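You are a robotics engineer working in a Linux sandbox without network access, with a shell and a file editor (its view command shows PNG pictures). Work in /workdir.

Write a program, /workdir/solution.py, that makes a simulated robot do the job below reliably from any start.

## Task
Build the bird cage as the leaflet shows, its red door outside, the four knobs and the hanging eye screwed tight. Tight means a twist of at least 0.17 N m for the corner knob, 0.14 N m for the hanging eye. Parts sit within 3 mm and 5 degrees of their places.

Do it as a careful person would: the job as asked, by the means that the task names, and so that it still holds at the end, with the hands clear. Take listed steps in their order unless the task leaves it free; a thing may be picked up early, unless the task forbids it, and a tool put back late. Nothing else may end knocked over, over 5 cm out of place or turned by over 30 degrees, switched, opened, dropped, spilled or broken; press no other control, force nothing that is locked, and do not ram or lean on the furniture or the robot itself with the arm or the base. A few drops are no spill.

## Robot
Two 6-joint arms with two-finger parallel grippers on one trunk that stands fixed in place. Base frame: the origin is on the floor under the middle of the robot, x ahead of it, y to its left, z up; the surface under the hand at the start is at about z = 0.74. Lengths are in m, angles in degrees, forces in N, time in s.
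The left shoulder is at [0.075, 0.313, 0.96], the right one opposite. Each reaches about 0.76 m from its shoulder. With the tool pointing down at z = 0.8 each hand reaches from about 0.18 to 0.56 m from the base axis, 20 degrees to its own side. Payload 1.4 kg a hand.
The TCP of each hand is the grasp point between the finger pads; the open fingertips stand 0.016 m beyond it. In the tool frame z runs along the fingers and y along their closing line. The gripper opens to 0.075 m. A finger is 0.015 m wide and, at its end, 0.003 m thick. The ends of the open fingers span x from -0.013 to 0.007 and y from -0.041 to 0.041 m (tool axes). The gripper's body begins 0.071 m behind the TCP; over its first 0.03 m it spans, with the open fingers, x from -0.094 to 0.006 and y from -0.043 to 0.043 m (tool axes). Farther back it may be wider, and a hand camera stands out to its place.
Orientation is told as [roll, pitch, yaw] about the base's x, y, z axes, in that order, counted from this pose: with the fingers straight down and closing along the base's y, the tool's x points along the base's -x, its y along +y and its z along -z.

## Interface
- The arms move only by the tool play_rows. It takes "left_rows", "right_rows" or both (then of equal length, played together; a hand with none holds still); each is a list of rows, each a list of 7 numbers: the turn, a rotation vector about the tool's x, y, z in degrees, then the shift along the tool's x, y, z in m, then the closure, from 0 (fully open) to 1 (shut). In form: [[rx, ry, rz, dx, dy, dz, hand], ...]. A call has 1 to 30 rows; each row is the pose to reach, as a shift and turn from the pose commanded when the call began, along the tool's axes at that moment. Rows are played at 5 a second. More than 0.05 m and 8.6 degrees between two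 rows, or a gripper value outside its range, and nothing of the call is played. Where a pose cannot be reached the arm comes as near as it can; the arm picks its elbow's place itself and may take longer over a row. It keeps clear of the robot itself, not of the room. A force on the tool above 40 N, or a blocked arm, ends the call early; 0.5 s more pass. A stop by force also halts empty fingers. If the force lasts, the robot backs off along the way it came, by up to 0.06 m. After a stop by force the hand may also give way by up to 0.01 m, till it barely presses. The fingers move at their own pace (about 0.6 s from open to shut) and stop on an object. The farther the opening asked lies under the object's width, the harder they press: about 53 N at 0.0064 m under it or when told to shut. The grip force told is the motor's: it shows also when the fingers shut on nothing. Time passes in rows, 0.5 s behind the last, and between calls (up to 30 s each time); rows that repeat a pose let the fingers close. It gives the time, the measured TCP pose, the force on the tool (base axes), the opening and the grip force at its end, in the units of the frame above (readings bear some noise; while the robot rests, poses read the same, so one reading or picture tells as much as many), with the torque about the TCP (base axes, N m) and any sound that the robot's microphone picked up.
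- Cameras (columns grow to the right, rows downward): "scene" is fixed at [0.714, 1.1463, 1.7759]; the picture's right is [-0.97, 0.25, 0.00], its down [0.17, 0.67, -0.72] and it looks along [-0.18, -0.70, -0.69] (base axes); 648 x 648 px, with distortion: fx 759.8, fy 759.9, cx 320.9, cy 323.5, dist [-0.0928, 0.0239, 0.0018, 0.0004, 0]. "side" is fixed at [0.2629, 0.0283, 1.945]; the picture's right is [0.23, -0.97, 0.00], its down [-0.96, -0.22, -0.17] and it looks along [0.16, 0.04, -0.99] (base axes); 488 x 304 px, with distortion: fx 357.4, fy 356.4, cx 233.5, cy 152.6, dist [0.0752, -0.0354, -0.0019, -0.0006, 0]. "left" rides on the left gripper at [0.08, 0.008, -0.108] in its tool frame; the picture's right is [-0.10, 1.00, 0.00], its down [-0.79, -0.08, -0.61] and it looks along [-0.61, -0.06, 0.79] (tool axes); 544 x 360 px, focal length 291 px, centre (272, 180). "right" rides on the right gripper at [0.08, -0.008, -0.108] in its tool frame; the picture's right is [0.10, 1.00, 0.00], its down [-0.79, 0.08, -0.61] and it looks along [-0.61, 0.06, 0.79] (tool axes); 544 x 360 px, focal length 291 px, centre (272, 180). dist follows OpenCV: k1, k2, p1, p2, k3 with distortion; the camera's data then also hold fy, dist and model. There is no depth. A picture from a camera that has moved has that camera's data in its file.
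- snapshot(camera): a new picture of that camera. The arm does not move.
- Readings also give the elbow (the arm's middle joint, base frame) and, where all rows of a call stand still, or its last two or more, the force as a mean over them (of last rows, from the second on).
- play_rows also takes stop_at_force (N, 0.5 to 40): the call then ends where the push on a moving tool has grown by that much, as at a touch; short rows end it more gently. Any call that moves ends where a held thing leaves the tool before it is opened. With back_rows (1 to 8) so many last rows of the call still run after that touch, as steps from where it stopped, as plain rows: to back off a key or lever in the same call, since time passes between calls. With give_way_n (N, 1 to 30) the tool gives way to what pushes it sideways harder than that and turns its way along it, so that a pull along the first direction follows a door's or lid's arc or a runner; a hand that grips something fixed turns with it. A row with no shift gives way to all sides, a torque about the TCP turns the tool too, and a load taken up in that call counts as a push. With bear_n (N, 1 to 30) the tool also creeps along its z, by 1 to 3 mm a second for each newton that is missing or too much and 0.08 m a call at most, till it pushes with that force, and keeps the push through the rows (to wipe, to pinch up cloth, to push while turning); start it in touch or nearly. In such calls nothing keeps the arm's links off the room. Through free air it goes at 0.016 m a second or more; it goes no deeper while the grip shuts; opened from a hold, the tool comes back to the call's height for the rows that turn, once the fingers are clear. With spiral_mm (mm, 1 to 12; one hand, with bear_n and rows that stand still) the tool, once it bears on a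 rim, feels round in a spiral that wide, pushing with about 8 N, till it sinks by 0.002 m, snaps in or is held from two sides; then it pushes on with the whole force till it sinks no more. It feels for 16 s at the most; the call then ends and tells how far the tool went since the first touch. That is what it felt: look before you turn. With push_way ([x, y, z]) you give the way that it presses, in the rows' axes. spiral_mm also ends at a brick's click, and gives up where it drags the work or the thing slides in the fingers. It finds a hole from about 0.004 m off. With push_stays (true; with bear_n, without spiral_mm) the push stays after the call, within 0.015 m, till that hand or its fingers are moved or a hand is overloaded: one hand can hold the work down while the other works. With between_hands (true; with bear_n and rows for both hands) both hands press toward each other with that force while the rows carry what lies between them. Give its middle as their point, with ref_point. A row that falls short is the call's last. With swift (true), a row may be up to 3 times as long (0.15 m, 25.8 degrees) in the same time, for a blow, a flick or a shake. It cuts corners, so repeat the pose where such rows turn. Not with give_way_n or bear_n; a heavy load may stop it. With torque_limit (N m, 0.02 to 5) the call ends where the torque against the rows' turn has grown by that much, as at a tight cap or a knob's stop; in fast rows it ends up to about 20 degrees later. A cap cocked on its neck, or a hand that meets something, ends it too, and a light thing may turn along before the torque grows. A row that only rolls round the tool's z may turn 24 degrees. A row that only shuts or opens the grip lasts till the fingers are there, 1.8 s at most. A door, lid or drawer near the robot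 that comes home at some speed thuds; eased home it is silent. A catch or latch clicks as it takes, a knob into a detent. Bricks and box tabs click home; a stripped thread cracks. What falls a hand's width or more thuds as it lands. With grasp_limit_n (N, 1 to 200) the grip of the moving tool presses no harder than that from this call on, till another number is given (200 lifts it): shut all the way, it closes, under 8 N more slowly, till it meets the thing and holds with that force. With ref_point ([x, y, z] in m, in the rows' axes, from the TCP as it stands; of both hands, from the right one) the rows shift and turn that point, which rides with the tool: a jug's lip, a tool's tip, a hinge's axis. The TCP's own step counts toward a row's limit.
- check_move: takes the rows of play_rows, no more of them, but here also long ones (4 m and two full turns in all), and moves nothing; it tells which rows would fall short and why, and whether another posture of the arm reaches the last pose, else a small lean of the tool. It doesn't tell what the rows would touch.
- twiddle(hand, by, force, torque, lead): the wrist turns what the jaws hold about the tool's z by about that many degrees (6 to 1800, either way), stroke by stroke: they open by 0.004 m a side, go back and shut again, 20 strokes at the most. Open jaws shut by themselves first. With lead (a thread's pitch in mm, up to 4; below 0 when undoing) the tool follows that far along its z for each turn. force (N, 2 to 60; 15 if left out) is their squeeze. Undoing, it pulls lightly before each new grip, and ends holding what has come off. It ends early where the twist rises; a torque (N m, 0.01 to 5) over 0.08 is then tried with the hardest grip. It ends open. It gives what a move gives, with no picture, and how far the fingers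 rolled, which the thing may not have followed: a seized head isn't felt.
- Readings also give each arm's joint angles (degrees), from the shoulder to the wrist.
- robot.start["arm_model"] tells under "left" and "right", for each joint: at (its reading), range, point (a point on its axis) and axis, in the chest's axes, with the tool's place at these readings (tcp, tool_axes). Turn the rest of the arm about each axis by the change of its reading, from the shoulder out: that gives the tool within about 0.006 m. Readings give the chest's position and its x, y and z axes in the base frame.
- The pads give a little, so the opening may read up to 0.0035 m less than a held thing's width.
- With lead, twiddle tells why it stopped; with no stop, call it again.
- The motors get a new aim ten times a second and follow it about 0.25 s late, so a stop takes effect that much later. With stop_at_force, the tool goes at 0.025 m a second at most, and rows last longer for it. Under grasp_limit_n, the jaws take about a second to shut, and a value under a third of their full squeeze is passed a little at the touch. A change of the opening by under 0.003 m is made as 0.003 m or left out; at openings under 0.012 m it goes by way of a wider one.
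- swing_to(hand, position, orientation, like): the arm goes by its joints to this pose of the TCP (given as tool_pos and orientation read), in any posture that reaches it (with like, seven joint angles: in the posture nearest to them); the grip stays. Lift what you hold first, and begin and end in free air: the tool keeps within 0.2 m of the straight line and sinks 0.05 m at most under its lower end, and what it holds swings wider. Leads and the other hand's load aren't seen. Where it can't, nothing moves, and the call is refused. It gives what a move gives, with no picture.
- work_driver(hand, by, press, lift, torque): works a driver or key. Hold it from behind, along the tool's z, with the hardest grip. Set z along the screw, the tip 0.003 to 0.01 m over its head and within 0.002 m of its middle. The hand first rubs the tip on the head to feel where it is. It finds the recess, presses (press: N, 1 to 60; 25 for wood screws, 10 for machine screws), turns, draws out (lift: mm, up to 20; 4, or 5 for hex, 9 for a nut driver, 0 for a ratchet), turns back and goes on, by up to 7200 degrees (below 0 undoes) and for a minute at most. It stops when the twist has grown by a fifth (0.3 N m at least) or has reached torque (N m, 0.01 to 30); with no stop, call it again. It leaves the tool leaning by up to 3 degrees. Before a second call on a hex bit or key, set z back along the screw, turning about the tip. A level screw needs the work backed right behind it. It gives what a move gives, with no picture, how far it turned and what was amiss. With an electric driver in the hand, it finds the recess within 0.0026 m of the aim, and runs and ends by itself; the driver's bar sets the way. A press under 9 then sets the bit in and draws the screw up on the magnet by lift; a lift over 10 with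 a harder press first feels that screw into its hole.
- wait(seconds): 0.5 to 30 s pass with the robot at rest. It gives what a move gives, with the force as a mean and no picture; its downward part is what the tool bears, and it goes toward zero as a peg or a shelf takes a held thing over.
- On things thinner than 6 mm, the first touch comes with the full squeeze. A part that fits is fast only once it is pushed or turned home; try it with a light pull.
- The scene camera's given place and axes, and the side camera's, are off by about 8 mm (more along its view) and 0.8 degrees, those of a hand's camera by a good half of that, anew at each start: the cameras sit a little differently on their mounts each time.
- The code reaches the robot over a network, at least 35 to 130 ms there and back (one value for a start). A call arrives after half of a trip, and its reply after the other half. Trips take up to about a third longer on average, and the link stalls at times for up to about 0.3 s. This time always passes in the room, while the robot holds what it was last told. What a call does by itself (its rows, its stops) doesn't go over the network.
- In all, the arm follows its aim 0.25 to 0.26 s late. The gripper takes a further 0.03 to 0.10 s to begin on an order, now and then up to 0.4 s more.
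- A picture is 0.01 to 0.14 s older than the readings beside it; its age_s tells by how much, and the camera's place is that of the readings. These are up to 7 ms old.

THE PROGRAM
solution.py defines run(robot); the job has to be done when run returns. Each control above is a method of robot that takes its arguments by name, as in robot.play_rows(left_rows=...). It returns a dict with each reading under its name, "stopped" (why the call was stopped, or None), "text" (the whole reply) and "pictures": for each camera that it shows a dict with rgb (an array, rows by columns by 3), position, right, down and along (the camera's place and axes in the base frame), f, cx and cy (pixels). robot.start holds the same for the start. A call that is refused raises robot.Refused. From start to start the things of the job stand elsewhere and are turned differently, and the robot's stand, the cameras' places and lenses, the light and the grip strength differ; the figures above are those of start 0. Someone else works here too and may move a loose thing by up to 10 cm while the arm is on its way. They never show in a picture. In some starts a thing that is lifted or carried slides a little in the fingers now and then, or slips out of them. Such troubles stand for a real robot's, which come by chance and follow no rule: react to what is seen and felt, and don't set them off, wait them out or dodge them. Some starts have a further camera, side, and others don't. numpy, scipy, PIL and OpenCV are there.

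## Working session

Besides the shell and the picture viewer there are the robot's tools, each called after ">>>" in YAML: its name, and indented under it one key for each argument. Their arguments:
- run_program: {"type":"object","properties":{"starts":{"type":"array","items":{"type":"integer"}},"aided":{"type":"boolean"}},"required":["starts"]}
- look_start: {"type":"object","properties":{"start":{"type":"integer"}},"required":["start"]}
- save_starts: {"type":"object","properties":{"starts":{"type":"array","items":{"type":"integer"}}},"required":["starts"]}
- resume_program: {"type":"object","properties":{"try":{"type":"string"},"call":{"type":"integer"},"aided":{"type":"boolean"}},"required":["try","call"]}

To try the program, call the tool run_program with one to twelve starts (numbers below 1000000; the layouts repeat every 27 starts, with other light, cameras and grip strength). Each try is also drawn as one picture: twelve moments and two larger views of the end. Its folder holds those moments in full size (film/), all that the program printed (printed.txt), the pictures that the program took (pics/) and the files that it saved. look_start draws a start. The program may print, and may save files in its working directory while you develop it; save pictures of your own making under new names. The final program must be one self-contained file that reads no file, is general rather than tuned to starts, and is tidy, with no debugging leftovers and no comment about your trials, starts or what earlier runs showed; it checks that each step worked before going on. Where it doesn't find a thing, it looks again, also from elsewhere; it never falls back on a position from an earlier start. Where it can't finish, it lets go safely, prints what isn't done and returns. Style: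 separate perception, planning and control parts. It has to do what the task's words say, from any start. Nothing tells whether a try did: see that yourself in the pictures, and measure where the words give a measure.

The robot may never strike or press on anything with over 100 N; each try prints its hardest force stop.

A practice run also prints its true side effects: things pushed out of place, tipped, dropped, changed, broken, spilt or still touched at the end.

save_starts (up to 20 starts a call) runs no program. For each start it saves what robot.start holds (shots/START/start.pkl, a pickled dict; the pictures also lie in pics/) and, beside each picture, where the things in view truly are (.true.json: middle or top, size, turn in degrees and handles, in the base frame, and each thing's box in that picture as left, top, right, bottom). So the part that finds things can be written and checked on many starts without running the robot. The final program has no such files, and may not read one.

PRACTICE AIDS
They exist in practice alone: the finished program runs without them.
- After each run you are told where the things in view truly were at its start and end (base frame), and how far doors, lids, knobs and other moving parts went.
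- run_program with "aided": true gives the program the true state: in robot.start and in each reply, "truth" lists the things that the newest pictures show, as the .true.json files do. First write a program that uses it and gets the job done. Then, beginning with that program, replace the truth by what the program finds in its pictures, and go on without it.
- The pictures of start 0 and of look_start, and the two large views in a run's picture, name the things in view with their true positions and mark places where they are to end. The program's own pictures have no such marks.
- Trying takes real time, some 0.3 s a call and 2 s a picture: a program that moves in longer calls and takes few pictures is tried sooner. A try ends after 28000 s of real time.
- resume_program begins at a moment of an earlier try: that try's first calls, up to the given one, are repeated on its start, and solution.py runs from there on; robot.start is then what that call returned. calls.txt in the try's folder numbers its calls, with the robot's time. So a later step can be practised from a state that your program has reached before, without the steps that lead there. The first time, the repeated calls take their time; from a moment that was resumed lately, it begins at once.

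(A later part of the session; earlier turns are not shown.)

View /workdir/tmp/a.png

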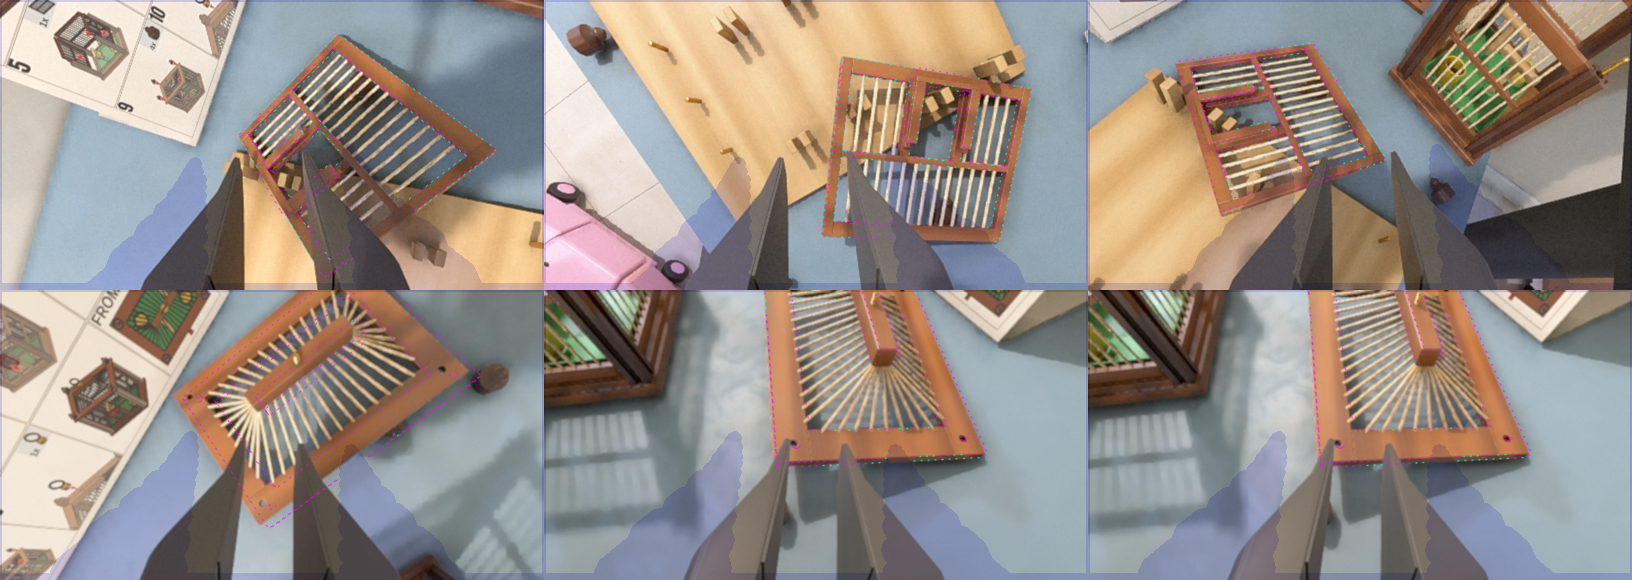

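```bash
cd /workdir; wc -l src/*.py; ls dev; cat src/g_find.py
```

```text
   138 src/a_geom.py
   142 src/b_shape.py
   138 src/c_arm.py
   337 src/d_see.py
   264 src/e_kit.py
   437 src/f_world.py
   259 src/g_find.py
   590 src/h_plan.py
   199 src/i_ctrl.py
   389 src/j_job.py
   221 src/k_fit.py
   153 src/l_job.py
  3267 total
L
S
__pycache__
am1.py
am2.py
am3.py
am4.py
att.py
ba.py
bot.py
build.sh
built.py
cage.py
cal.py
cal2.py
cal3.py
cal4.py
col.py
e.py
e1.py
e2.py
e3.py
e4.py
e5.py
e6.py
e7.py
ed.py
env.py
explib.py
fake.py
fd.py
fd2.py
final.py
fing.py
fing2.py
fr.py
fr2.py
harness.py
kin0.py
kit0.py
knobs.py
lay.py
lib2.py
meet.py
mont.py
ov.py
resurvey.py
retr.py
routes.py
slides.py
smoke.py
st.py
t.py
t1.py
t2.py
t3.py
t4.py
t5.py
t6.py
t7.py
t8.py
tmp_find.py
top.py
tv.py
vs.py
why.py
x1.py
x10.py
x2.py
x3.py
x4.py
x5.py
x6.py
x7.py
x8.py
x9.py
xdoor.py
xfull.py
xsurvey.py


# ---------------------------------------------------------------------------- perception: finding things

def likeness(tones, material):
    """The probability density of tones under a material."""
    x, y = unit(TONES[material, 1:] - GREY)
    scaled = (tones - TONES[material]) @ (np.array([(1, 0, 0), (0, x, -y), (0, y, x)]) / TONE_SPREADS[material])
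    return np.exp(-0.5 * (scaled ** 2).sum(-1)) / (15.7 * TONE_SPREADS[material].prod())


class Chart:
    """How much better each material explains each pixel than the things that are known do."""

    def __init__(self, picture, into, things):
        self.picture, self.into = picture, into
        self.placed = [(thing.kind.shape, into @ thing.pose()) for thing in things]
        shown, self.depth = np.zeros_like(picture.sight, np.uint8), np.full_like(picture.sight, 9)
        if things:
            shown, self.depth = Tracer(picture, self.placed).render()
        tones = tone(picture.smooth)
        v, u = np.mgrid[:picture.height:4, :picture.width:4].reshape(2, -1)
        ahead = (np.abs(self.hits(u, v, TABLE_Z)[:, :2] - (0.6, 0)) < (0.25, 0.45)).all(1)
        bare = (shown[v, u] == TABLE) | ahead & (shown[v, u] == UNKNOWN)
        cast, sample = np.zeros(3), tones[v, u][bare & (picture.sight[v, u] > 50)]
        for _ in range(4):
            weights = likeness(sample - cast, TABLE)
            cast = weights @ (sample - TONES[TABLE]) * (0.4, 0.7, 0.7) / (weights.sum() + 2000)
        tones -= cast
        expected = 0
        for material in np.unique(shown):
            expected = np.maximum(expected, likeness(tones, material) * cv2.dilate(np.uint8(shown == material), np.ones((3, 3))))
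        self.gain = np.array([np.float16(np.log((likeness(tones, material) + 0.4) / (expected + 0.4))) for material in range(len(TONES))])
        self.gain[:, (shown == PAPER) | (picture.sight < 50)] = 0

    def hits(self, u, v, height):
        """Where the rays of pixels meet a level plane."""
        camera = inv(self.into)
        rays = self.picture.rays(np.column_stack([u, v])) @ camera[:3, :3].T
        return camera[:3, 3] + rays * ((height - camera[2, 3]) / np.minimum(rays[:, 2], -0.05))[:, None]

    def shows(self, middle, radius):
        """Whether the picture shows some of a ball."""
        points = apply(self.into, middle + CORNERS * radius / 2)
        return self.picture.shows(self.picture.project(points), points[:, 2]).any()

    def score(self, kind, poses, count):
        """How well each of the poses explains the picture's colours."""
        chosen = np.linspace(0, len(kind.points) - 1, count).astype(int)
        poses = self.into @ poses
        turn = poses[:, :3, :3].transpose(0, 2, 1)
        points = kind.points[chosen] @ turn + poses[:, None, :3, 3]
        depth = np.maximum(points[..., 2], 0.03)
        area = np.maximum(-(kind.normals[chosen] @ turn * points).sum(2), 0) / depth ** 3
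        u, v = np.rint(self.picture.project(points)).astype(int).transpose(2, 0, 1)
        inside = (u >= 0) & (v >= 0) & (u < self.picture.width) & (v < self.picture.height)
        u, v = u * inside, v * inside
        gain = self.gain[kind.materials[chosen], v, u] * (inside & (depth < self.depth[v, u] + 0.01))
        pixels = area.sum(1) * kind.area * len(kind.points) / count * self.picture.f ** 2
        return (gain * area).sum(1) / (area.sum(1) + 1e-9) * np.log1p(pixels / 100) / 3

    def support(self, kind, T, rng, tip=0.5):
        """The best support that the picture's edges give to a pose near T, weighted by their number, and that pose."""
        if not self.shows(apply(T, kind.middle), kind.radius):
            return 0.0, T
        slip, tip = 2 + 60 * kind.radius, tip if kind.radius > 0.05 else 5
        carry = twice(self.into[:3, :3]) @ lever(-T[:3, :3] @ kind.middle)
        reach = np.clip(2.5 * slip * MM * self.picture.f / np.linalg.norm(apply(self.into @ T, kind.middle)), 5, 30)
        guess, evidence = fit_body(lambda U: Marks(self.picture, self.placed + [(kind.shape, U)], [len(self.placed)]),
                                   self.into @ T, carry @ spread((slip, slip, 2), (tip, tip, 8)) @ carry.T, reach, rng)
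        if evidence is None:
            return 0.0, T
        return (evidence.support - SUPPORTED) * math.log1p(evidence.count / 20), inv(self.into) @ nudge(guess, evidence.move)


class Finder:
    """Searches pictures for things that lie at unknown places."""

    def __init__(self, world):
        self.world, self.rng = world, world.rng

    def charts(self, pictures):
        return [Chart(picture, inv(picture.place if picture.name in HANDS else picture.camera.pose()), self.world.known())
                for picture in pictures]

    def align(self, picture):
        """Learns roughly, from the colours in a hand's picture, how its camera stands to the things."""
        world, gain = self.world, np.clip(Chart(picture, inv(picture.place), []).gain, -1, 1.5)
        materials, depths = Tracer(picture, world.placed(picture, world.known())).render()
        v, u = np.nonzero((materials != UNKNOWN) & (picture.sight > 50))
        odds = np.where(materials[v, u] == TABLE, 0.2, 1.0)
        if (odds == 1).sum() < 1500:
            return
        v, u = np.stack([v, u])[:, self.rng.choice(len(u), 900, p=odds / odds.sum())]
        materials, points = materials[v, u], picture.rays(np.column_stack([u, v])) * depths[v, u, None]
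        T, slopes = world.things["table"].seen_from(picture.camera)
        expected, moves = slopes @ world.belief.cov @ slopes.T, np.zeros((1, 6))
        for size in (1.3, 0.6, 0.35, 0.2, 0.1):
            jitter = size * self.rng.multivariate_normal(np.zeros(6), expected, 500)
            moves = np.vstack([moves, moves[self.rng.integers(len(moves), size=500)] + jitter])
            pixels = picture.project(points + moves[:, None, :3] + np.cross(moves[:, None, 3:], points - T[:3, 3]))
            shown = picture.shows(pixels.reshape(-1, 2), 50).reshape(len(moves), -1)
            u, v = np.rint(pixels).astype(int).transpose(2, 0, 1) * shown
            scores = np.where(shown, gain[materials, v, u], 0.6).mean(1, dtype=float)
            moves = moves[np.argsort((moves @ np.linalg.inv(expected) * moves).sum(1) - 200 * scores)[:12]]
        points = points[materials != TABLE]
        rates = np.vstack([lever(point - T[:3, 3])[:2] * picture.f / point[2] for point in points])
        sharpness = rates.T @ rates / len(points) / 4 ** 2
        log("   align", mm(moves[0]), scores.max().round(2))
        world.belief.learn(slopes, sharpness, sharpness @ moves.mean(0))

    def ground(self, points, kind):
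        """The height of the table, of the rack or of the base under points; long things lie on the base's rails."""
        height = np.full(points.shape[:-1], TABLE_Z)
        for name, top in (("rack", 0.008), ("base", 0.0234 if kind.radius > 0.06 else 0.015)):
            thing = self.world.things[name]
            if thing.known and kind.radius < 0.13:
                shape = thing.kind.shape
                height[(np.abs(apply(inv(thing.pose()), points) - shape.centre[0]) < shape.half[0])[..., :2].all(-1)] += top
        return height

    def lay(self, kind, rests, places):
        """Poses of a kind at rest, from rows of x, y and yaw."""
        poses = np.tile(np.eye(4), (len(places), 1, 1))
        poses[:, :3, :3], poses[:, :2, 3] = turns(2, places[:, 2]), places[:, :2]
        poses[:, 2, 3] = self.ground(poses[:, :3, 3], kind)
        return poses @ np.array(kind.rests)[rests]

    def guesses(self, kind, chart, count):
        """Rests and places that put a point of the kind on a pixel of that point's colour."""
        material = np.bincount(kind.materials, (kind.normals[:, 2] > 0.5) + 0.3).argmax()
        odds = np.maximum(chart.gain[material].ravel().astype(float) - 0.7, 0) ** 2 + 1e-9
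        v, u = np.divmod(self.rng.choice(len(odds), count, p=odds / odds.sum()), chart.picture.width)
        rests, yaw = self.rng.integers(len(kind.rests), size=count), self.rng.uniform(-math.pi, math.pi, count)
        rest = np.array(kind.rests)[rests]
        spot = kind.points[self.rng.choice(np.flatnonzero(kind.materials == material), count)]
        spot = np.einsum("nij,nj->ni", turns(2, yaw), np.einsum("nij,nj->ni", rest[:, :3, :3], spot) + rest[:, :3, 3])
        return rests, np.column_stack([(chart.hits(u, v, TABLE_Z + spot[:, 2]) - spot)[:, :2], yaw])

    def search(self, kind, charts, allowed, around=None):
        """The likeliest resting poses of a kind with their scores: one at each of several places, or several around one."""
        def score(rests, places, count):
            poses = self.lay(kind, rests, places)
            return sum(chart.score(kind, poses, count) for chart in charts) - 99.0 * ~allowed(places)

        if around is None:
            rests, places = map(np.concatenate, zip(*(self.guesses(kind, chart, 16000 // len(charts)) for chart in charts)))
        else:
            rests = self.rng.integers(len(kind.rests), size=1500)
            places = np.column_stack([self.rng.normal(around[:2], kind.radius / 5, (1500, 2)), self.rng.uniform(-math.pi, math.pi, 1500)])
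        chosen = self.rng.permutation(np.flatnonzero(allowed(places)))[:5000]
        rests, places, found = rests[chosen], places[chosen], []
        scores = score(rests, places, 60)
        while len(found) < 6 and scores.max(initial=-99) > -50:
            best = scores.argmax()
            rest, cloud = rests[best], places[best:best + 1]
            for size in (0.2, 0.12, 0.07, 0.04, 0.025):
                jitter = self.rng.normal(size=(120, 3)) * size * (kind.radius, kind.radius, 1.6)
                cloud = np.vstack([cloud, cloud[self.rng.integers(len(cloud), size=120)] + jitter])
                merits = score(np.full(len(cloud), rest), cloud, 240)
                cloud = cloud[np.argsort(-merits)[:8]]
            T = self.lay(kind, [rest], cloud[:1])[0]
            supports, fitted = zip(*(chart.support(kind, T, self.rng) for chart in charts))
            U = fitted[np.argmax(supports)]
            cloud[0] = (*apply(U, kind.middle)[:2], cloud[0, 2] + gap(U, T)[5])
            found.append((merits.max() + 4 * sum(supports), self.lay(kind, [rest], cloud[:1])[0]))
            period = 2 * math.pi / len(kind.twins) if kind.rests[rest][2, 2] > 0.99 else 2 * math.pi
            for centre in (places[best], cloud[0]):
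                scores[np.linalg.norm(places[:, :2] - centre[:2], axis=1) < min(kind.radius, 0.05) if around is None else
                       (rests == rest) & (np.abs(wrap(places[:, 2] - centre[2], period)) < 35 * DEG)] = -99
        return sorted(found, key=lambda pair: -pair[0])

    def prop(self, kind, charts, T):
        """The best score and pose near T for a thing that may lie propped on others."""
        cloud, outline = T[None] @ pose(kind.middle), np.pad(kind.points[::10] - kind.middle, ((0, 0), (0, 1)))
        for size in (1, 1, 0.7, 0.5, 0.35, 0.25, 0.15, 0.1, 0.06):
            moves = self.rng.normal(size=(200, 6)) * size * (0.015, 0.015, 0.02, 0.15, 0.15, 0.15)
            trials = np.array([nudge(cloud[k % len(cloud)], move) for k, move in enumerate(moves)])
            trials[:, 2, 3] += np.maximum(TABLE_Z - lowest(trials, outline), 0)
            cloud = np.vstack([cloud, trials])
            merits = sum(chart.score(kind, cloud @ pose(-kind.middle), 300) for chart in charts)
            cloud = cloud[np.argsort(-merits)[:10]]
        supports, fitted = zip(*(chart.support(kind, cloud[0] @ pose(-kind.middle), self.rng, 2) for chart in charts))
        return merits.max() + 4 * sum(supports), fitted[np.argmax(supports)]

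    def on_table(self, places):
        """Whether places are on the table, and not under the leaflet, whose drawings look like the parts."""
        table, leaflet = self.world.things["table"], self.world.things["leaflet"]
        if not table.known:
            return (places[:, 0] > 0.2) & (places[:, 0] < 0.95) & (np.abs(places[:, 1]) < 0.8)
        x, y, _ = apply(inv(leaflet.pose()), places * (1, 1, 0)).T
        covered = leaflet.known & (x > -0.008) & (np.abs(y) < leaflet.kind.shape.hi[1] + 0.06)
        return (np.abs(apply(inv(table.pose()), places * (1, 1, 0))) < table.kind.shape.hi)[:, :2].all(1) & ~covered

    def best(self, thing, charts, near=None, within=0.15, askew=math.pi, looks=None):
        """The best score and pose for a thing on the table, clear of the others of its size."""
        others = [one.middle()[:2] for one in self.world.known() if one is not thing and one.parent is self.world.room
                  and 0.6 < one.kind.radius / thing.kind.radius < 1.6 and one.kind.radius < 0.05]

        def allowed(places):
            ok = self.on_table(places) & (np.abs(wrap(places[:, 2])) <= askew)
            for middle in others:
                ok &= np.linalg.norm(places[:, :2] - middle, axis=1) > 0.018
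            return ok if near is None else ok & (np.linalg.norm(places[:, :2] - near[:2], axis=1) < within)

        kind = looks or thing.kind
        found = self.search(kind, charts, allowed)
        for score, T in found[:2]:
            middle = apply(T, kind.middle)
            showing = [chart for chart in charts if chart.shows(middle, kind.radius)]
            found += self.search(kind, showing, allowed, middle) if showing and score > 0.4 * found[0][0] else []
        found = [(score, T) for score, T in found
                 if self.has_room(thing, T) and any(chart.shows(apply(T, kind.middle), 0.02) for chart in charts)]
        for T in filter(lambda T: allowed(T[None, :3, 3] * (1, 1, 0))[0], self.berths(thing)):
            found.append((sum(chart.score(kind, T[None], 240)[0] + 4 * chart.support(kind, T, self.rng)[0] for chart in charts), T))
        return max(found, key=lambda pair: pair[0], default=(-math.inf, None))

    def has_room(self, thing, T):
        """Whether a thing at the pose T would not lie inside another."""
        points, depth = apply(T, (thing.kind.points - MM * thing.kind.normals)[::5]), 0.003 if thing.kind.radius < 0.06 else 0
        return all(np.mean(one.kind.shape.distance(apply(inv(one.pose()), points)) < -depth) < 0.05
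                   for one in self.world.known() if thing not in one.line())

    def berths(self, thing):
        """The empty places that a thing may have stayed at or fallen into: in the rack, in the cage and where it was picked up."""
        things, kind = self.world.things, thing.name.split()[0]
        rack, target = things["rack"], things["doorway" if kind == "door" else "base"]
        poses = [thing.pose()] + [rack.pose() @ local for name, local in SLOTS.items() if rack.known and name.split()[0] == kind]
        if thing.grasp:
            poses += [thing.source] + [target.pose() @ pose(WAYS[kind].thread * EZ) @ seat for seat in SEATS[kind]]
        others = [one.pose()[:3, 3] for one in self.world.all(kind) if one.known]
        return [T for T in poses if all(np.linalg.norm(T[:3, 3] - place) > 0.015 for place in others)]

    def settle(self, thing, T):
        """Notes that a thing has been found at about the pose T."""
        small = thing.kind.radius < 0.05
        thing.reset(self.world.room, thing.kind.nearest_twin(T, thing.pose()), spread((0, 0, 0.1), 0.05))
        raised = self.ground(T[None, :3, 3], thing.kind)[0] > TABLE_Z
        thing.loosen(spread((4, 4, 1.5), (5, 5, 12)) if small else spread((12, 12, 3 * raised), (2 * raised, 2 * raised, 3)), thing.kind.middle)
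        thing.known, thing.misses = True, 0

    def find(self, things, pictures, least=1.0, **where):
        """Finds lost things in pictures, the plainest first; gives those that it does not find."""
        lost = list(things)
        for thing in lost:
            thing.known = False
        while lost:
            charts, found = self.charts(pictures), []
            firsts = {thing.kind: thing for thing in reversed(lost)}.values()
            for (score, T), thing in sorted(((self.best(thing, charts, **where), thing) for thing in firsts), key=lambda one: -one[0][0]):
                if score > least and all(np.linalg.norm(apply(T, thing.kind.middle) - one.middle())
                                         > min(one.kind.radius, thing.kind.radius) for one in found):
                    self.settle(thing, T)
                    log("   score", thing.name, round(score, 1), (thing.middle() * 1000).round(), round(tilt_of(T) / DEG))
                    found.append(thing)
            if not found:
                break
            lost, charts = [thing for thing in lost if thing not in found], None
        return lost
```

```bash
cd /workdir; cat src/j_job.py
```

```text
# ---------------------------------------------------------------------------- control: finding and handling the parts

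def home(arm):
    return arm.inverse(pose((0.29, 0.06 + 0.33 * arm.side, 1.11), tool_axes(45 * DEG, -15 * DEG * arm.side)))


class Worker:
    """Looks at, picks up, passes on and sets down the parts."""

    def __init__(self, robot):
        self.world = World()
        self.rig, self.planner, self.finder = Rig(robot, self.world), Planner(self.world), Finder(self.world)
        self.things, self.tools = self.world.things, self.world.tools
        self.fixed, self.engaged = [name for name in robot.start["pictures"] if name not in HANDS], set()

    def jostle(self, size=0.4):
        """Allows for the cage's having been pushed by about so many millimetres."""
        self.things["base"].loosen(spread((size, size, 0), (0, 0, 0.6 * size)))

    def look(self, camera, only=None):
        """Takes a picture and fits to it what is known; where little fits even with the arm at rest, arm and cage are put in doubt."""
        for at_rest in (False, True):
            picture, saved = self.rig.snapshot(camera), self.world.belief.save()
            if camera in HANDS and self.tools[camera].doubt() > 1.0 * DEG:
                self.finder.align(picture)
            picture.supports = self.world.observe(picture, only)
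            standing = [thing for thing in picture.supports if thing.line()[-1].parent is self.world.room]
            if camera not in HANDS or len(standing) < 3 or np.median([picture.supports[thing] for thing in standing]) > 0.25:
                break
            log("   poor", at_rest, len(standing), round(np.mean([picture.supports[thing] for thing in standing]), 2))
            if at_rest:
                self.world.retry(picture, standing, lambda: (self.tools[camera].strain(0.8 * DEG, 0.6 * DEG), self.jostle(6)))
            else:
                self.world.belief.restore(saved)
                self.rig.rest()
        if max(picture.supports.values(), default=0) > PLAIN:
            for thing in standing:
                thing.misses = thing.misses + 1 if picture.supports[thing] < SUPPORTED / 2.5 else 0
        return picture

    def go(self, hand, goal):
        """Moves an arm to joint angles by a free path, sending the other arm home if it is in the way."""
        if np.isnan(goal).any():
            raise Trouble(f"the {hand} arm cannot reach")
        idle = other(hand)
        self.make_room(hand, self.tools[hand].arm.forward(goal[None]))
        corners = self.planner.path(hand, goal)
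        if corners is None and idle not in self.engaged and not self.at_home(idle):
            away = self.planner.path(idle, home(self.tools[idle].arm))
            if away is not None:
                self.rig.travel(idle, away)
        corners = self.planner.path(hand, goal) if corners is None else corners
        if corners is None:
            raise Trouble(f"the {hand} arm finds no free path")
        self.rig.travel(hand, corners)

    def at_home(self, hand):
        return travel(self.tools[hand].joints(), home(self.tools[hand].arm)) < 0.02

    def go_home(self, hand):
        if not self.at_home(hand):
            self.go(hand, home(self.tools[hand].arm))

    def make_room(self, hand, poses):
        """Sends the other arm home if it is free and near where this one has to go."""
        tool, idle = self.tools[hand], self.tools[other(hand)]
        centres, radii = idle.arm.body(idle.joints(), idle.opening)
        q, near = tool.arm.inverse(np.array(poses)), Space([], centres[0], radii)
        if idle.hand not in self.engaged and near.clearance(tool.arm, q, tool.opening, self.planner.load(hand), own=False).min() < 0.035:
            self.go_home(idle.hand)

    def peer(self, hand, points, wanted):
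        """Takes the picture by a hand that shows most of what is wanted of some points, if there is one that shows enough."""
        space, options = self.planner.space(arm=other(hand)), []
        for target in self.world.rng.choice(points, 8, p=wanted / wanted.sum()):
            steep = [view for view in zip(*self.planner.views(hand, target, (0.2, 0.38), space, 500)) if view[1][2, 2] < -0.55]
            options += [(wanted @ self.world.plainness(self.world.imagine(hand, *view), points), view[0]) for view in steep[:24:3]]
        for gain, q in sorted(options, key=lambda option: -option[0])[:4]:
            corners = self.planner.path(hand, q) if gain > 2.5 else None
            if corners is not None:
                self.rig.travel(hand, corners)
                return self.look(hand)
        return None

    def calibrate(self, hand):
        """Has a hand look at the large parts until it is known how its arm is off."""
        large = [thing for thing in self.world.known() if thing.kind.pinches and thing.kind.radius > 0.06]
        points = np.vstack([np.zeros((0, 3))] + [apply(thing.pose(), thing.kind.points[::50]) for thing in large])
        points = points[(points[:, 1] * self.tools[hand].arm.side > -0.2) & (points[:, 2] < TABLE_Z + 0.06)]
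        for _ in range(3):
            if len(points) and self.tools[hand].doubt() > 0.8 * DEG:
                self.peer(hand, points, np.ones(len(points)))

    def tour(self, near=np.zeros(3), within=9.0):
        """Has the free hands take pictures of the table, or of a part of it, until they have shown its spots about twice."""
        spots = itertools.product(np.arange(-0.33, 0.2, 0.045), np.arange(-0.58, 0.6, 0.045), [0.018])
        points, pictures = apply(self.things["table"].pose(), list(spots)), []
        wanted = 1e-6 + (np.linalg.norm(points[:, :2] - near[:2], axis=1) < within) * np.where(points[:, 0] < 0.7, 1.0, 0.3)
        for hand in [hand for hand in HANDS if not self.world.held(hand)]:
            self.calibrate(hand)
            own, before = points[:, 1] * self.tools[hand].arm.side > -0.15, len(pictures)
            while len(pictures) < before + 7 and (picture := self.peer(hand, points[own], wanted[own])):
                pictures.append(picture)
                wanted *= 1 - 0.75 * self.world.plainness(picture, points)
            self.go_home(hand)
        return pictures

    def survey(self, start):
        """Finds the furniture and the parts, and learns on them how the arms and the cameras are off."""
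        for hand in HANDS:
            self.world.sight_fingers(hand, start["pictures"][hand])
            self.rig.anchor(hand)
        for hand in HANDS:
            self.go_home(hand)
        pictures = [self.rig.snapshot(name) for name in self.fixed]
        rack, table = self.things["rack"], self.things["table"]
        if self.finder.find([rack], pictures, 2.0, looks=FULL_RACK):
            raise Trouble("the rack is not to be seen")
        for name, local in SLOTS.items():
            self.things[name].reset(rack, local, spread((0.5, 0.5, 0.1), (0.3, 0.3, 0.5 if "perch" not in name else 5)))
            self.things[name].known = True
        table.reset(rack, TABLE_FROM_RACK, spread((1.5, 1.5, 0.1), (0.02, 0.02, 0.1)))
        table.known = True
        for picture in pictures:
            self.world.observe(picture)
        big = [self.things[name] for name in ("leaflet", "base", "roof", "tray")]
        for _ in range(2):
            lost = [thing for thing in big if not thing.known]
            self.finder.find([thing for thing in lost if thing.kind.pinches], pictures, 3.0)
            self.finder.find([thing for thing in lost if not thing.kind.pinches], pictures, 3.0,
                             near=apply(table.pose(), (0.2, 0, 0)), askew=25 * DEG)
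            for picture in pictures[:len(self.fixed)]:
                self.world.observe(picture, lost)
            self.planner.surveyed = all(thing.known for thing in big)
            pictures += self.tour() if len(pictures) == len(self.fixed) else []
        for kinds in (("cup", "door"), ("knob",), ("eye",)):
            self.finder.find([thing for kind in kinds for thing in self.world.all(kind)], pictures, 2.0)
        for thing in self.things.values():
            if not thing.known:
                self.seek(thing)
        self.planner.surveyed = True

    def confirm(self, hand, thing):
        """Looks at a thing, which someone may have moved, and gives it up as lost if it is nowhere near."""
        if thing.parent is not self.world.room:
            self.look(hand)
            return
        thing.loosen(spread((2.5, 2.5, 0), (0, 0, 1.5)), thing.kind.middle)
        picture, near, family, looks = self.look(hand), thing.middle(), self.world.family(thing), self.world.assembly(thing)
        shelved = apply(thing.pose(), thing.kind.points)[:, 2].min() > TABLE_Z + 0.04
        if picture.supports.get(thing, 1) < PLAIN:
            self.world.retry(picture, family, lambda: thing.loosen(spread((8, 8, 1), (2, 2, 12)), thing.kind.middle))
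        if picture.supports.get(thing, 1) < PLAIN and not shelved:
            self.world.retry(picture, family, lambda: self.finder.find([thing], [picture], 2.0, near=near, within=0.11, looks=looks))
        if picture.supports.get(thing, 1) < (0.8 if shelved else 1.3) * SUPPORTED:
            self.world.lose(thing)
            raise Trouble(f"the {thing.name} is not where it was")

    def seek(self, thing):
        """Searches for a thing that has been moved or has fallen, round its last place and then all over the table."""
        near, looks = thing.middle(), self.world.assembly(thing)
        self.world.lose(thing)
        for within, by_hand in [(0.15, False)] * (thing.name == "base") + [(0.15, True), (9.0, True), (9.0, True)]:
            pictures = (self.tour(near, within) if by_hand else []) + [self.look(name) for name in self.fixed]
            if not self.finder.find([thing], pictures, 2 + 15 * thing.kind.radius, near=near, within=within, looks=looks):
                break
        else:
            raise Trouble(f"the {thing.name} is not to be seen")
        log("found", thing.name, thing.middle() * 1000, near * 1000, round(tilt_of(thing.pose()) / DEG))

    def regrip(self, thing):
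        """Notes that a thing has turned in the fingers: into another pinch at the same place that fits their opening, or anyhow."""
        tool, old, T = thing.parent, thing.grasp, inv(thing.local)
        anyhow = pinch(old.centre / MM, T[:3, 1], tool.opening / MM, force=old.force, flat=None)
        grasps = [Grasp(T, hold, tool.opening + 0.02, 0.0) for hold in [*thing.kind.pinches, anyhow] if np.allclose(hold[0], old.centre)]
        self.world.grip(thing, Hold(tool.hand, next(grasp for grasp in grasps if grasp.fills(tool.opening))))

    def withdraw(self, hand):
        """Takes a hand out of a tight place: up with what it holds, else by the freest way."""
        tool, thing = self.tools[hand], self.world.held(hand)
        if thing and not thing.grasp.fills(tool.opening) and self.rig.shut(hand, thing.grasp.force) > 0.002:
            self.regrip(thing)
        if thing and thing.grasp.fills(tool.opening):
            return self.rig.glide(hand, shifted(tool.pose(), self.planner.site(thing, thing.pose(), 0.0).lift * EZ))
        if thing:
            self.world.lose(thing)
        self.engaged.discard(hand)
        self.rig.open(hand, max(tool.opening, self.rig.asked[hand]))
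        space, T = self.planner.space(arm=other(hand)), tool.pose()
        if space.clearance(tool.arm, tool.joints(), tool.opening)[0] < MARGIN:
            ends = [T] + [shifted(backed(T, back), up * EZ) for back, up in ((0.04, 0), (0.03, 0.03), (0, 0.04))]
            gaps = [np.nan_to_num(space.clearance(tool.arm, tool.arm.inverse(line(T, end, 8)), tool.opening), nan=-1.0) for end in ends]
            self.rig.glide(hand, ends[np.argmax([row.mean() + 3 * row.min() for row in gaps])])

    def recover(self):
        """Takes both hands out of where they are, the empty ones first and home."""
        for hand in sorted(HANDS, key=lambda hand: bool(self.world.held(hand))):
            with contextlib.suppress(*FAULTS):
                self.withdraw(hand)
                if hand not in self.engaged:
                    self.go_home(hand)
        if self.things["base"].known:
            self.jostle(4)
            self.track_cage(self.look("scene", self.world.family(self.things["base"])))

    def track_cage(self, picture):
        for axis in (EX, EY):
            self.world.slide(picture, self.things["base"], axis, -0.035, 0.035)

    def catch_up(self, needed):
        """Seeks the things that pictures have failed to show or that are lost and needed, and frees the hands of any other."""
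        for thing in self.things.values():
            if thing.known and thing.misses > 1 and thing.parent is self.world.room and thing.kind.pinches:
                with contextlib.suppress(*FAULTS):
                    self.seek(thing)
        for thing in (self.things["base"], needed):
            if not thing.known:
                self.seek(thing)
        for hand in HANDS:
            if self.world.held(hand) not in (None, needed):
                self.put_aside(self.world.held(hand))

    def persist(self, step, thing, *args, tries=10):
        """Carries out a step with a thing, starting it afresh after each trouble."""
        for tries_left in reversed(range(tries)):
            try:
                self.catch_up(thing)
                step(thing, *args)
                checkpoint(self, thing.name)
                return
            except FAULTS as trouble:
                log("TROUBLE", trouble, "" if isinstance(trouble, Trouble) else __import__("traceback").format_exc())
                self.recover()
                if not tries_left:
                    raise
                if isinstance(trouble, NoWay) and step != self.put_aside and thing.name != "base":
                    with contextlib.suppress(*FAULTS):
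                        self.dislodge(thing)

    def approach(self, thing, hand, place, opening):
        """Takes the open fingers by sight to a tool pose, which is a function of what is seen of a thing."""
        tool, trim, planned = self.tools[hand], np.zeros(6), place()
        self.make_room(hand, [planned, shifted(planned, 0.1 * EZ)])
        self.rig.open(hand, opening)
        self.go(hand, tool.arm.inverse(backed(planned, STANDOFF)))
        for back in (0.024, 0):
            self.confirm(hand, thing)
            q = tool.arm.inverse(line(tool.pose(), place(), 4)[1:])
            if astray(place(), planned, 0.016, 20 * DEG) or not self.planner.space([thing]).clearance(tool.arm, q, opening).min() > -0.002:
                raise Trouble(f"the {thing.name} is not as it was thought to be")
            self.rig.glide(hand, backed(place(), back), trim=trim)
            trim += 0.7 * self.rig.miss(hand, backed(place(), back))
        if np.linalg.norm(gap(tool.pose(), place())[:3]) > 0.007:
            raise Trouble(f"the {hand} hand does not get to the {thing.name}")
        self.engaged.add(hand)
        return trim

    def pick(self, thing, hold, lift=0.0):
        """Goes to a thing, shuts a hand on it and lifts it."""
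        hand, grasp = hold
        trim = self.approach(thing, hand, lambda: thing.pose() @ grasp.tool, grasp.opening)
        at = mm(gap(inv(grasp.tool) @ inv(thing.pose()) @ self.tools[hand].pose(), np.eye(4)))  # dev
        opening = self.rig.shut(hand, grasp.force)
        log("at", at, round((opening - grasp.width) * 1000, 1))
        if grasp.flat is None and opening > grasp.width / 2:
            opening = grasp.width = self.rig.shut(hand, grasp.force)
        if not grasp.fills(opening):
            self.rig.open(hand, grasp.opening)
            if not isinstance(thing.parent, Tool):
                self.world.lose(thing)
            raise Trouble(f"the {hand} hand missed the {thing.name}")
        self.world.grip(thing, hold)
        if lift:
            self.rig.glide(hand, shifted(self.tools[hand].pose(), lift * EZ), trim=trim)

    def regard(self, camera, thing):
        """Looks at a held thing, and seeks it more widely if it does not show where it is thought to be."""
        picture, tip = self.look(camera), 0.7 if thing.grasp.flat else 3
        for size in (3, 9):
            if picture.supports.get(thing, 1) < 0.8 * PLAIN:
                self.world.retry(picture, [thing], lambda: (thing.parent.strain(0.7 * DEG), thing.loosen(
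                    spread((size, 0.5, size), (tip, 1.5 * size, tip)), thing.grasp.centre)), 1.27 * PLAIN)
        log("   ", camera, round(picture.supports.get(thing, -1), 2), tru(self, thing))
        return picture

    def check_hold(self, thing):
        """Looks how a thing now sits in the fingers."""
        hand = thing.parent.hand
        if not thing.grasp.fills(self.tools[hand].opening):
            raise Trouble(f"the {thing.name} slipped out")
        before = thing.local  # dev
        thing.loosen(spread((0.7, 0.1, 0.7), (0.3, 1.5, 0.3) if thing.grasp.flat else 1.5), thing.grasp.centre)
        picture = self.regard(hand, thing)
        if thing.kind is KINDS["post"]:
            self.world.slide(picture, thing, EZ, -0.035, 0.003)
        log("hold", mm(gap(thing.local, before)))

    def let_go(self, hand, opening):
        self.rig.open(hand, opening)
        self.engaged.discard(hand)
        self.tools[hand].strain(0.2 * DEG)
        self.rig.glide(hand, backed(self.tools[hand].pose(), STANDOFF), 0.02)

    def carry(self, thing, site):
        """Takes a held thing over a site by a free path, and checks that the way down is free as it then sits in the fingers."""
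        tool, top = thing.parent, shifted(site.pose, site.lift * EZ + site.aside)
        self.go(tool.hand, tool.arm.inverse(top @ inv(thing.local)))
        self.check_hold(thing)
        q = tool.arm.inverse(line(shifted(site.pose, site.lift * EZ), site.pose, 5) @ inv(thing.local))
        if not self.planner.space([thing]).clearance(tool.arm, q, tool.opening).min() > -0.003:
            raise Trouble(f"the {thing.name} has turned in the fingers")

    def set_down(self, thing, site):
        """Lowers a held thing onto the table or the rack and leaves it there."""
        hand, rough = thing.parent.hand, 1 if site.kind == "table" else 15
        self.rig.glide(hand, shifted(site.pose, -0.0015 * EZ) @ inv(thing.local))
        thing.attach(self.world.room)
        if site.rest is None:
            thing.loosen(spread((1.5, 1.5, 3), 3), thing.grasp.centre)
            self.world.expect(thing, self.world.room, site.pose, spread((50, 50, 0.1 * rough), (0.07 * rough, 0.07 * rough, 30)))
        else:
            thing.reset(self.world.room, site.rest, spread((3, 3, 0.1), (0.1, 0.1, 8)))
        self.let_go(hand, thing.grasp.opening)
        self.confirm(hand, thing)

    def bring(self, thing, goals, liking=0.0, **terms):
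        """Brings a thing to one of the goal sites, or over it if it is a seat, changing the hold as needed; gives that site."""
        for hold, site in self.planner.route(thing, goals, liking, **terms):
            if not isinstance(thing.parent, Tool):
                self.pick(thing, hold, self.planner.site(thing, thing.pose()).lift)
                self.check_hold(thing)
            elif thing.parent.hand != hold.hand:
                giver, opening = thing.parent.hand, thing.grasp.opening
                self.pick(thing, hold)
                self.let_go(giver, opening)
                self.go_home(giver)
            if astray(inv(thing.local), hold.grasp.tool, 0.012, 15 * DEG):
                raise Trouble(f"the {thing.name} does not sit in the fingers as planned")
            self.carry(thing, site)
            if site.kind in ("table", "rack"):
                self.set_down(thing, site)
        return site

    def spare_sites(self, thing, rests):
        """Free sites near a thing where the cage leaves it in reach."""
        sites = self.planner.resting_sites(thing, rests if thing.parent is not self.things["rack"] else [])
        sites.sort(key=lambda site: np.linalg.norm(site.pose[:2, 3] - thing.middle()[:2]) + 0.8 * abs(site.pose[0, 3] - 0.38))
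        return list(itertools.islice((site for site in sites[:120] if self.planner.in_reach(thing, site.pose)), 30)) * 4

    def put_aside(self, thing):
        """Sets a thing down nearby: on its foot if it has one, else as it lies, and a small one at the worst as it is held."""
        kind, planner, held = thing.kind, self.planner, isinstance(thing.parent, Tool)
        lying = [rest @ twin for rest in kind.rests for twin in kind.twins] if held else [kind.resting(thing.pose()[:3, :3])]
        for rests, rough, most in ((kind.stands, None, 18), (lying, planner.rough_grasps, math.inf), (kind.stands, None, math.inf)):
            with contextlib.suppress(NoWay):
                if sites := self.spare_sites(thing, rests):
                    goals = sites if rough else [planner.leaning(thing, site) for site in sites]
                    return self.bring(thing, goals, np.array([2 * tilt_of(site.pose) for site in sites]), makeshifts=rough, most=most)
        if held and kind.radius < 0.06 and (sites := self.spare_sites(thing, lying) * 8):
            leans, heights = self.world.rng.uniform(0, (60 * DEG, 0.015), (len(sites), 2)).T
            return self.bring(thing, [planner.tipped(thing, *terms) for terms in zip(sites, leans, heights)], 2 * leans + 200 * heights)
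        raise NoWay(f"there is no way to set the {thing.name} aside")

    def rake(self, thing):
        """Slides a small thing that no hand can take, with the shut fingers, to where it may be taken."""
        (hand, grasp), shift, end = self.planner.shove(thing)
        start = thing.pose()  # dev
        self.approach(thing, hand, lambda: thing.pose() @ grasp.tool, 0.0)
        way = [shifted(thing.pose() @ grasp.tool, step) for step in (0 * EZ, shift, 0.9 * shift + 0.03 * EZ)]
        self.rig.move(hand, np.vstack([self.rig.line(hand, a, b, 0.006) for a, b in zip(way, way[1:])]))
        thing.local = end
        self.let_go(hand, FULL_OPENING / 2)
        self.confirm(hand, thing)
        log("raked", mm(gap(end, start)), mm(gap(thing.pose(), start)))

    def scoop(self, thing):
        """Lifts a flat thing by a raised edge."""
        self.bring(thing, [Site(shifted(thing.pose(), 0.06 * EZ - 0.03 * EX), 0.0, "air")], makeshifts=self.planner.scoops)

    def dislodge(self, thing):
        """Gets a thing that has no way to its place to lie elsewhere, or at least into a hand."""
        steps = [self.put_aside]
        if thing.parent is self.world.room and thing.kind.radius < 0.06:
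            steps = [self.scoop] * (thing.name == "door") + [self.put_aside, self.rake]
        for step in steps:
            with contextlib.suppress(NoWay):
                return self.persist(step, thing, tries=1)
```

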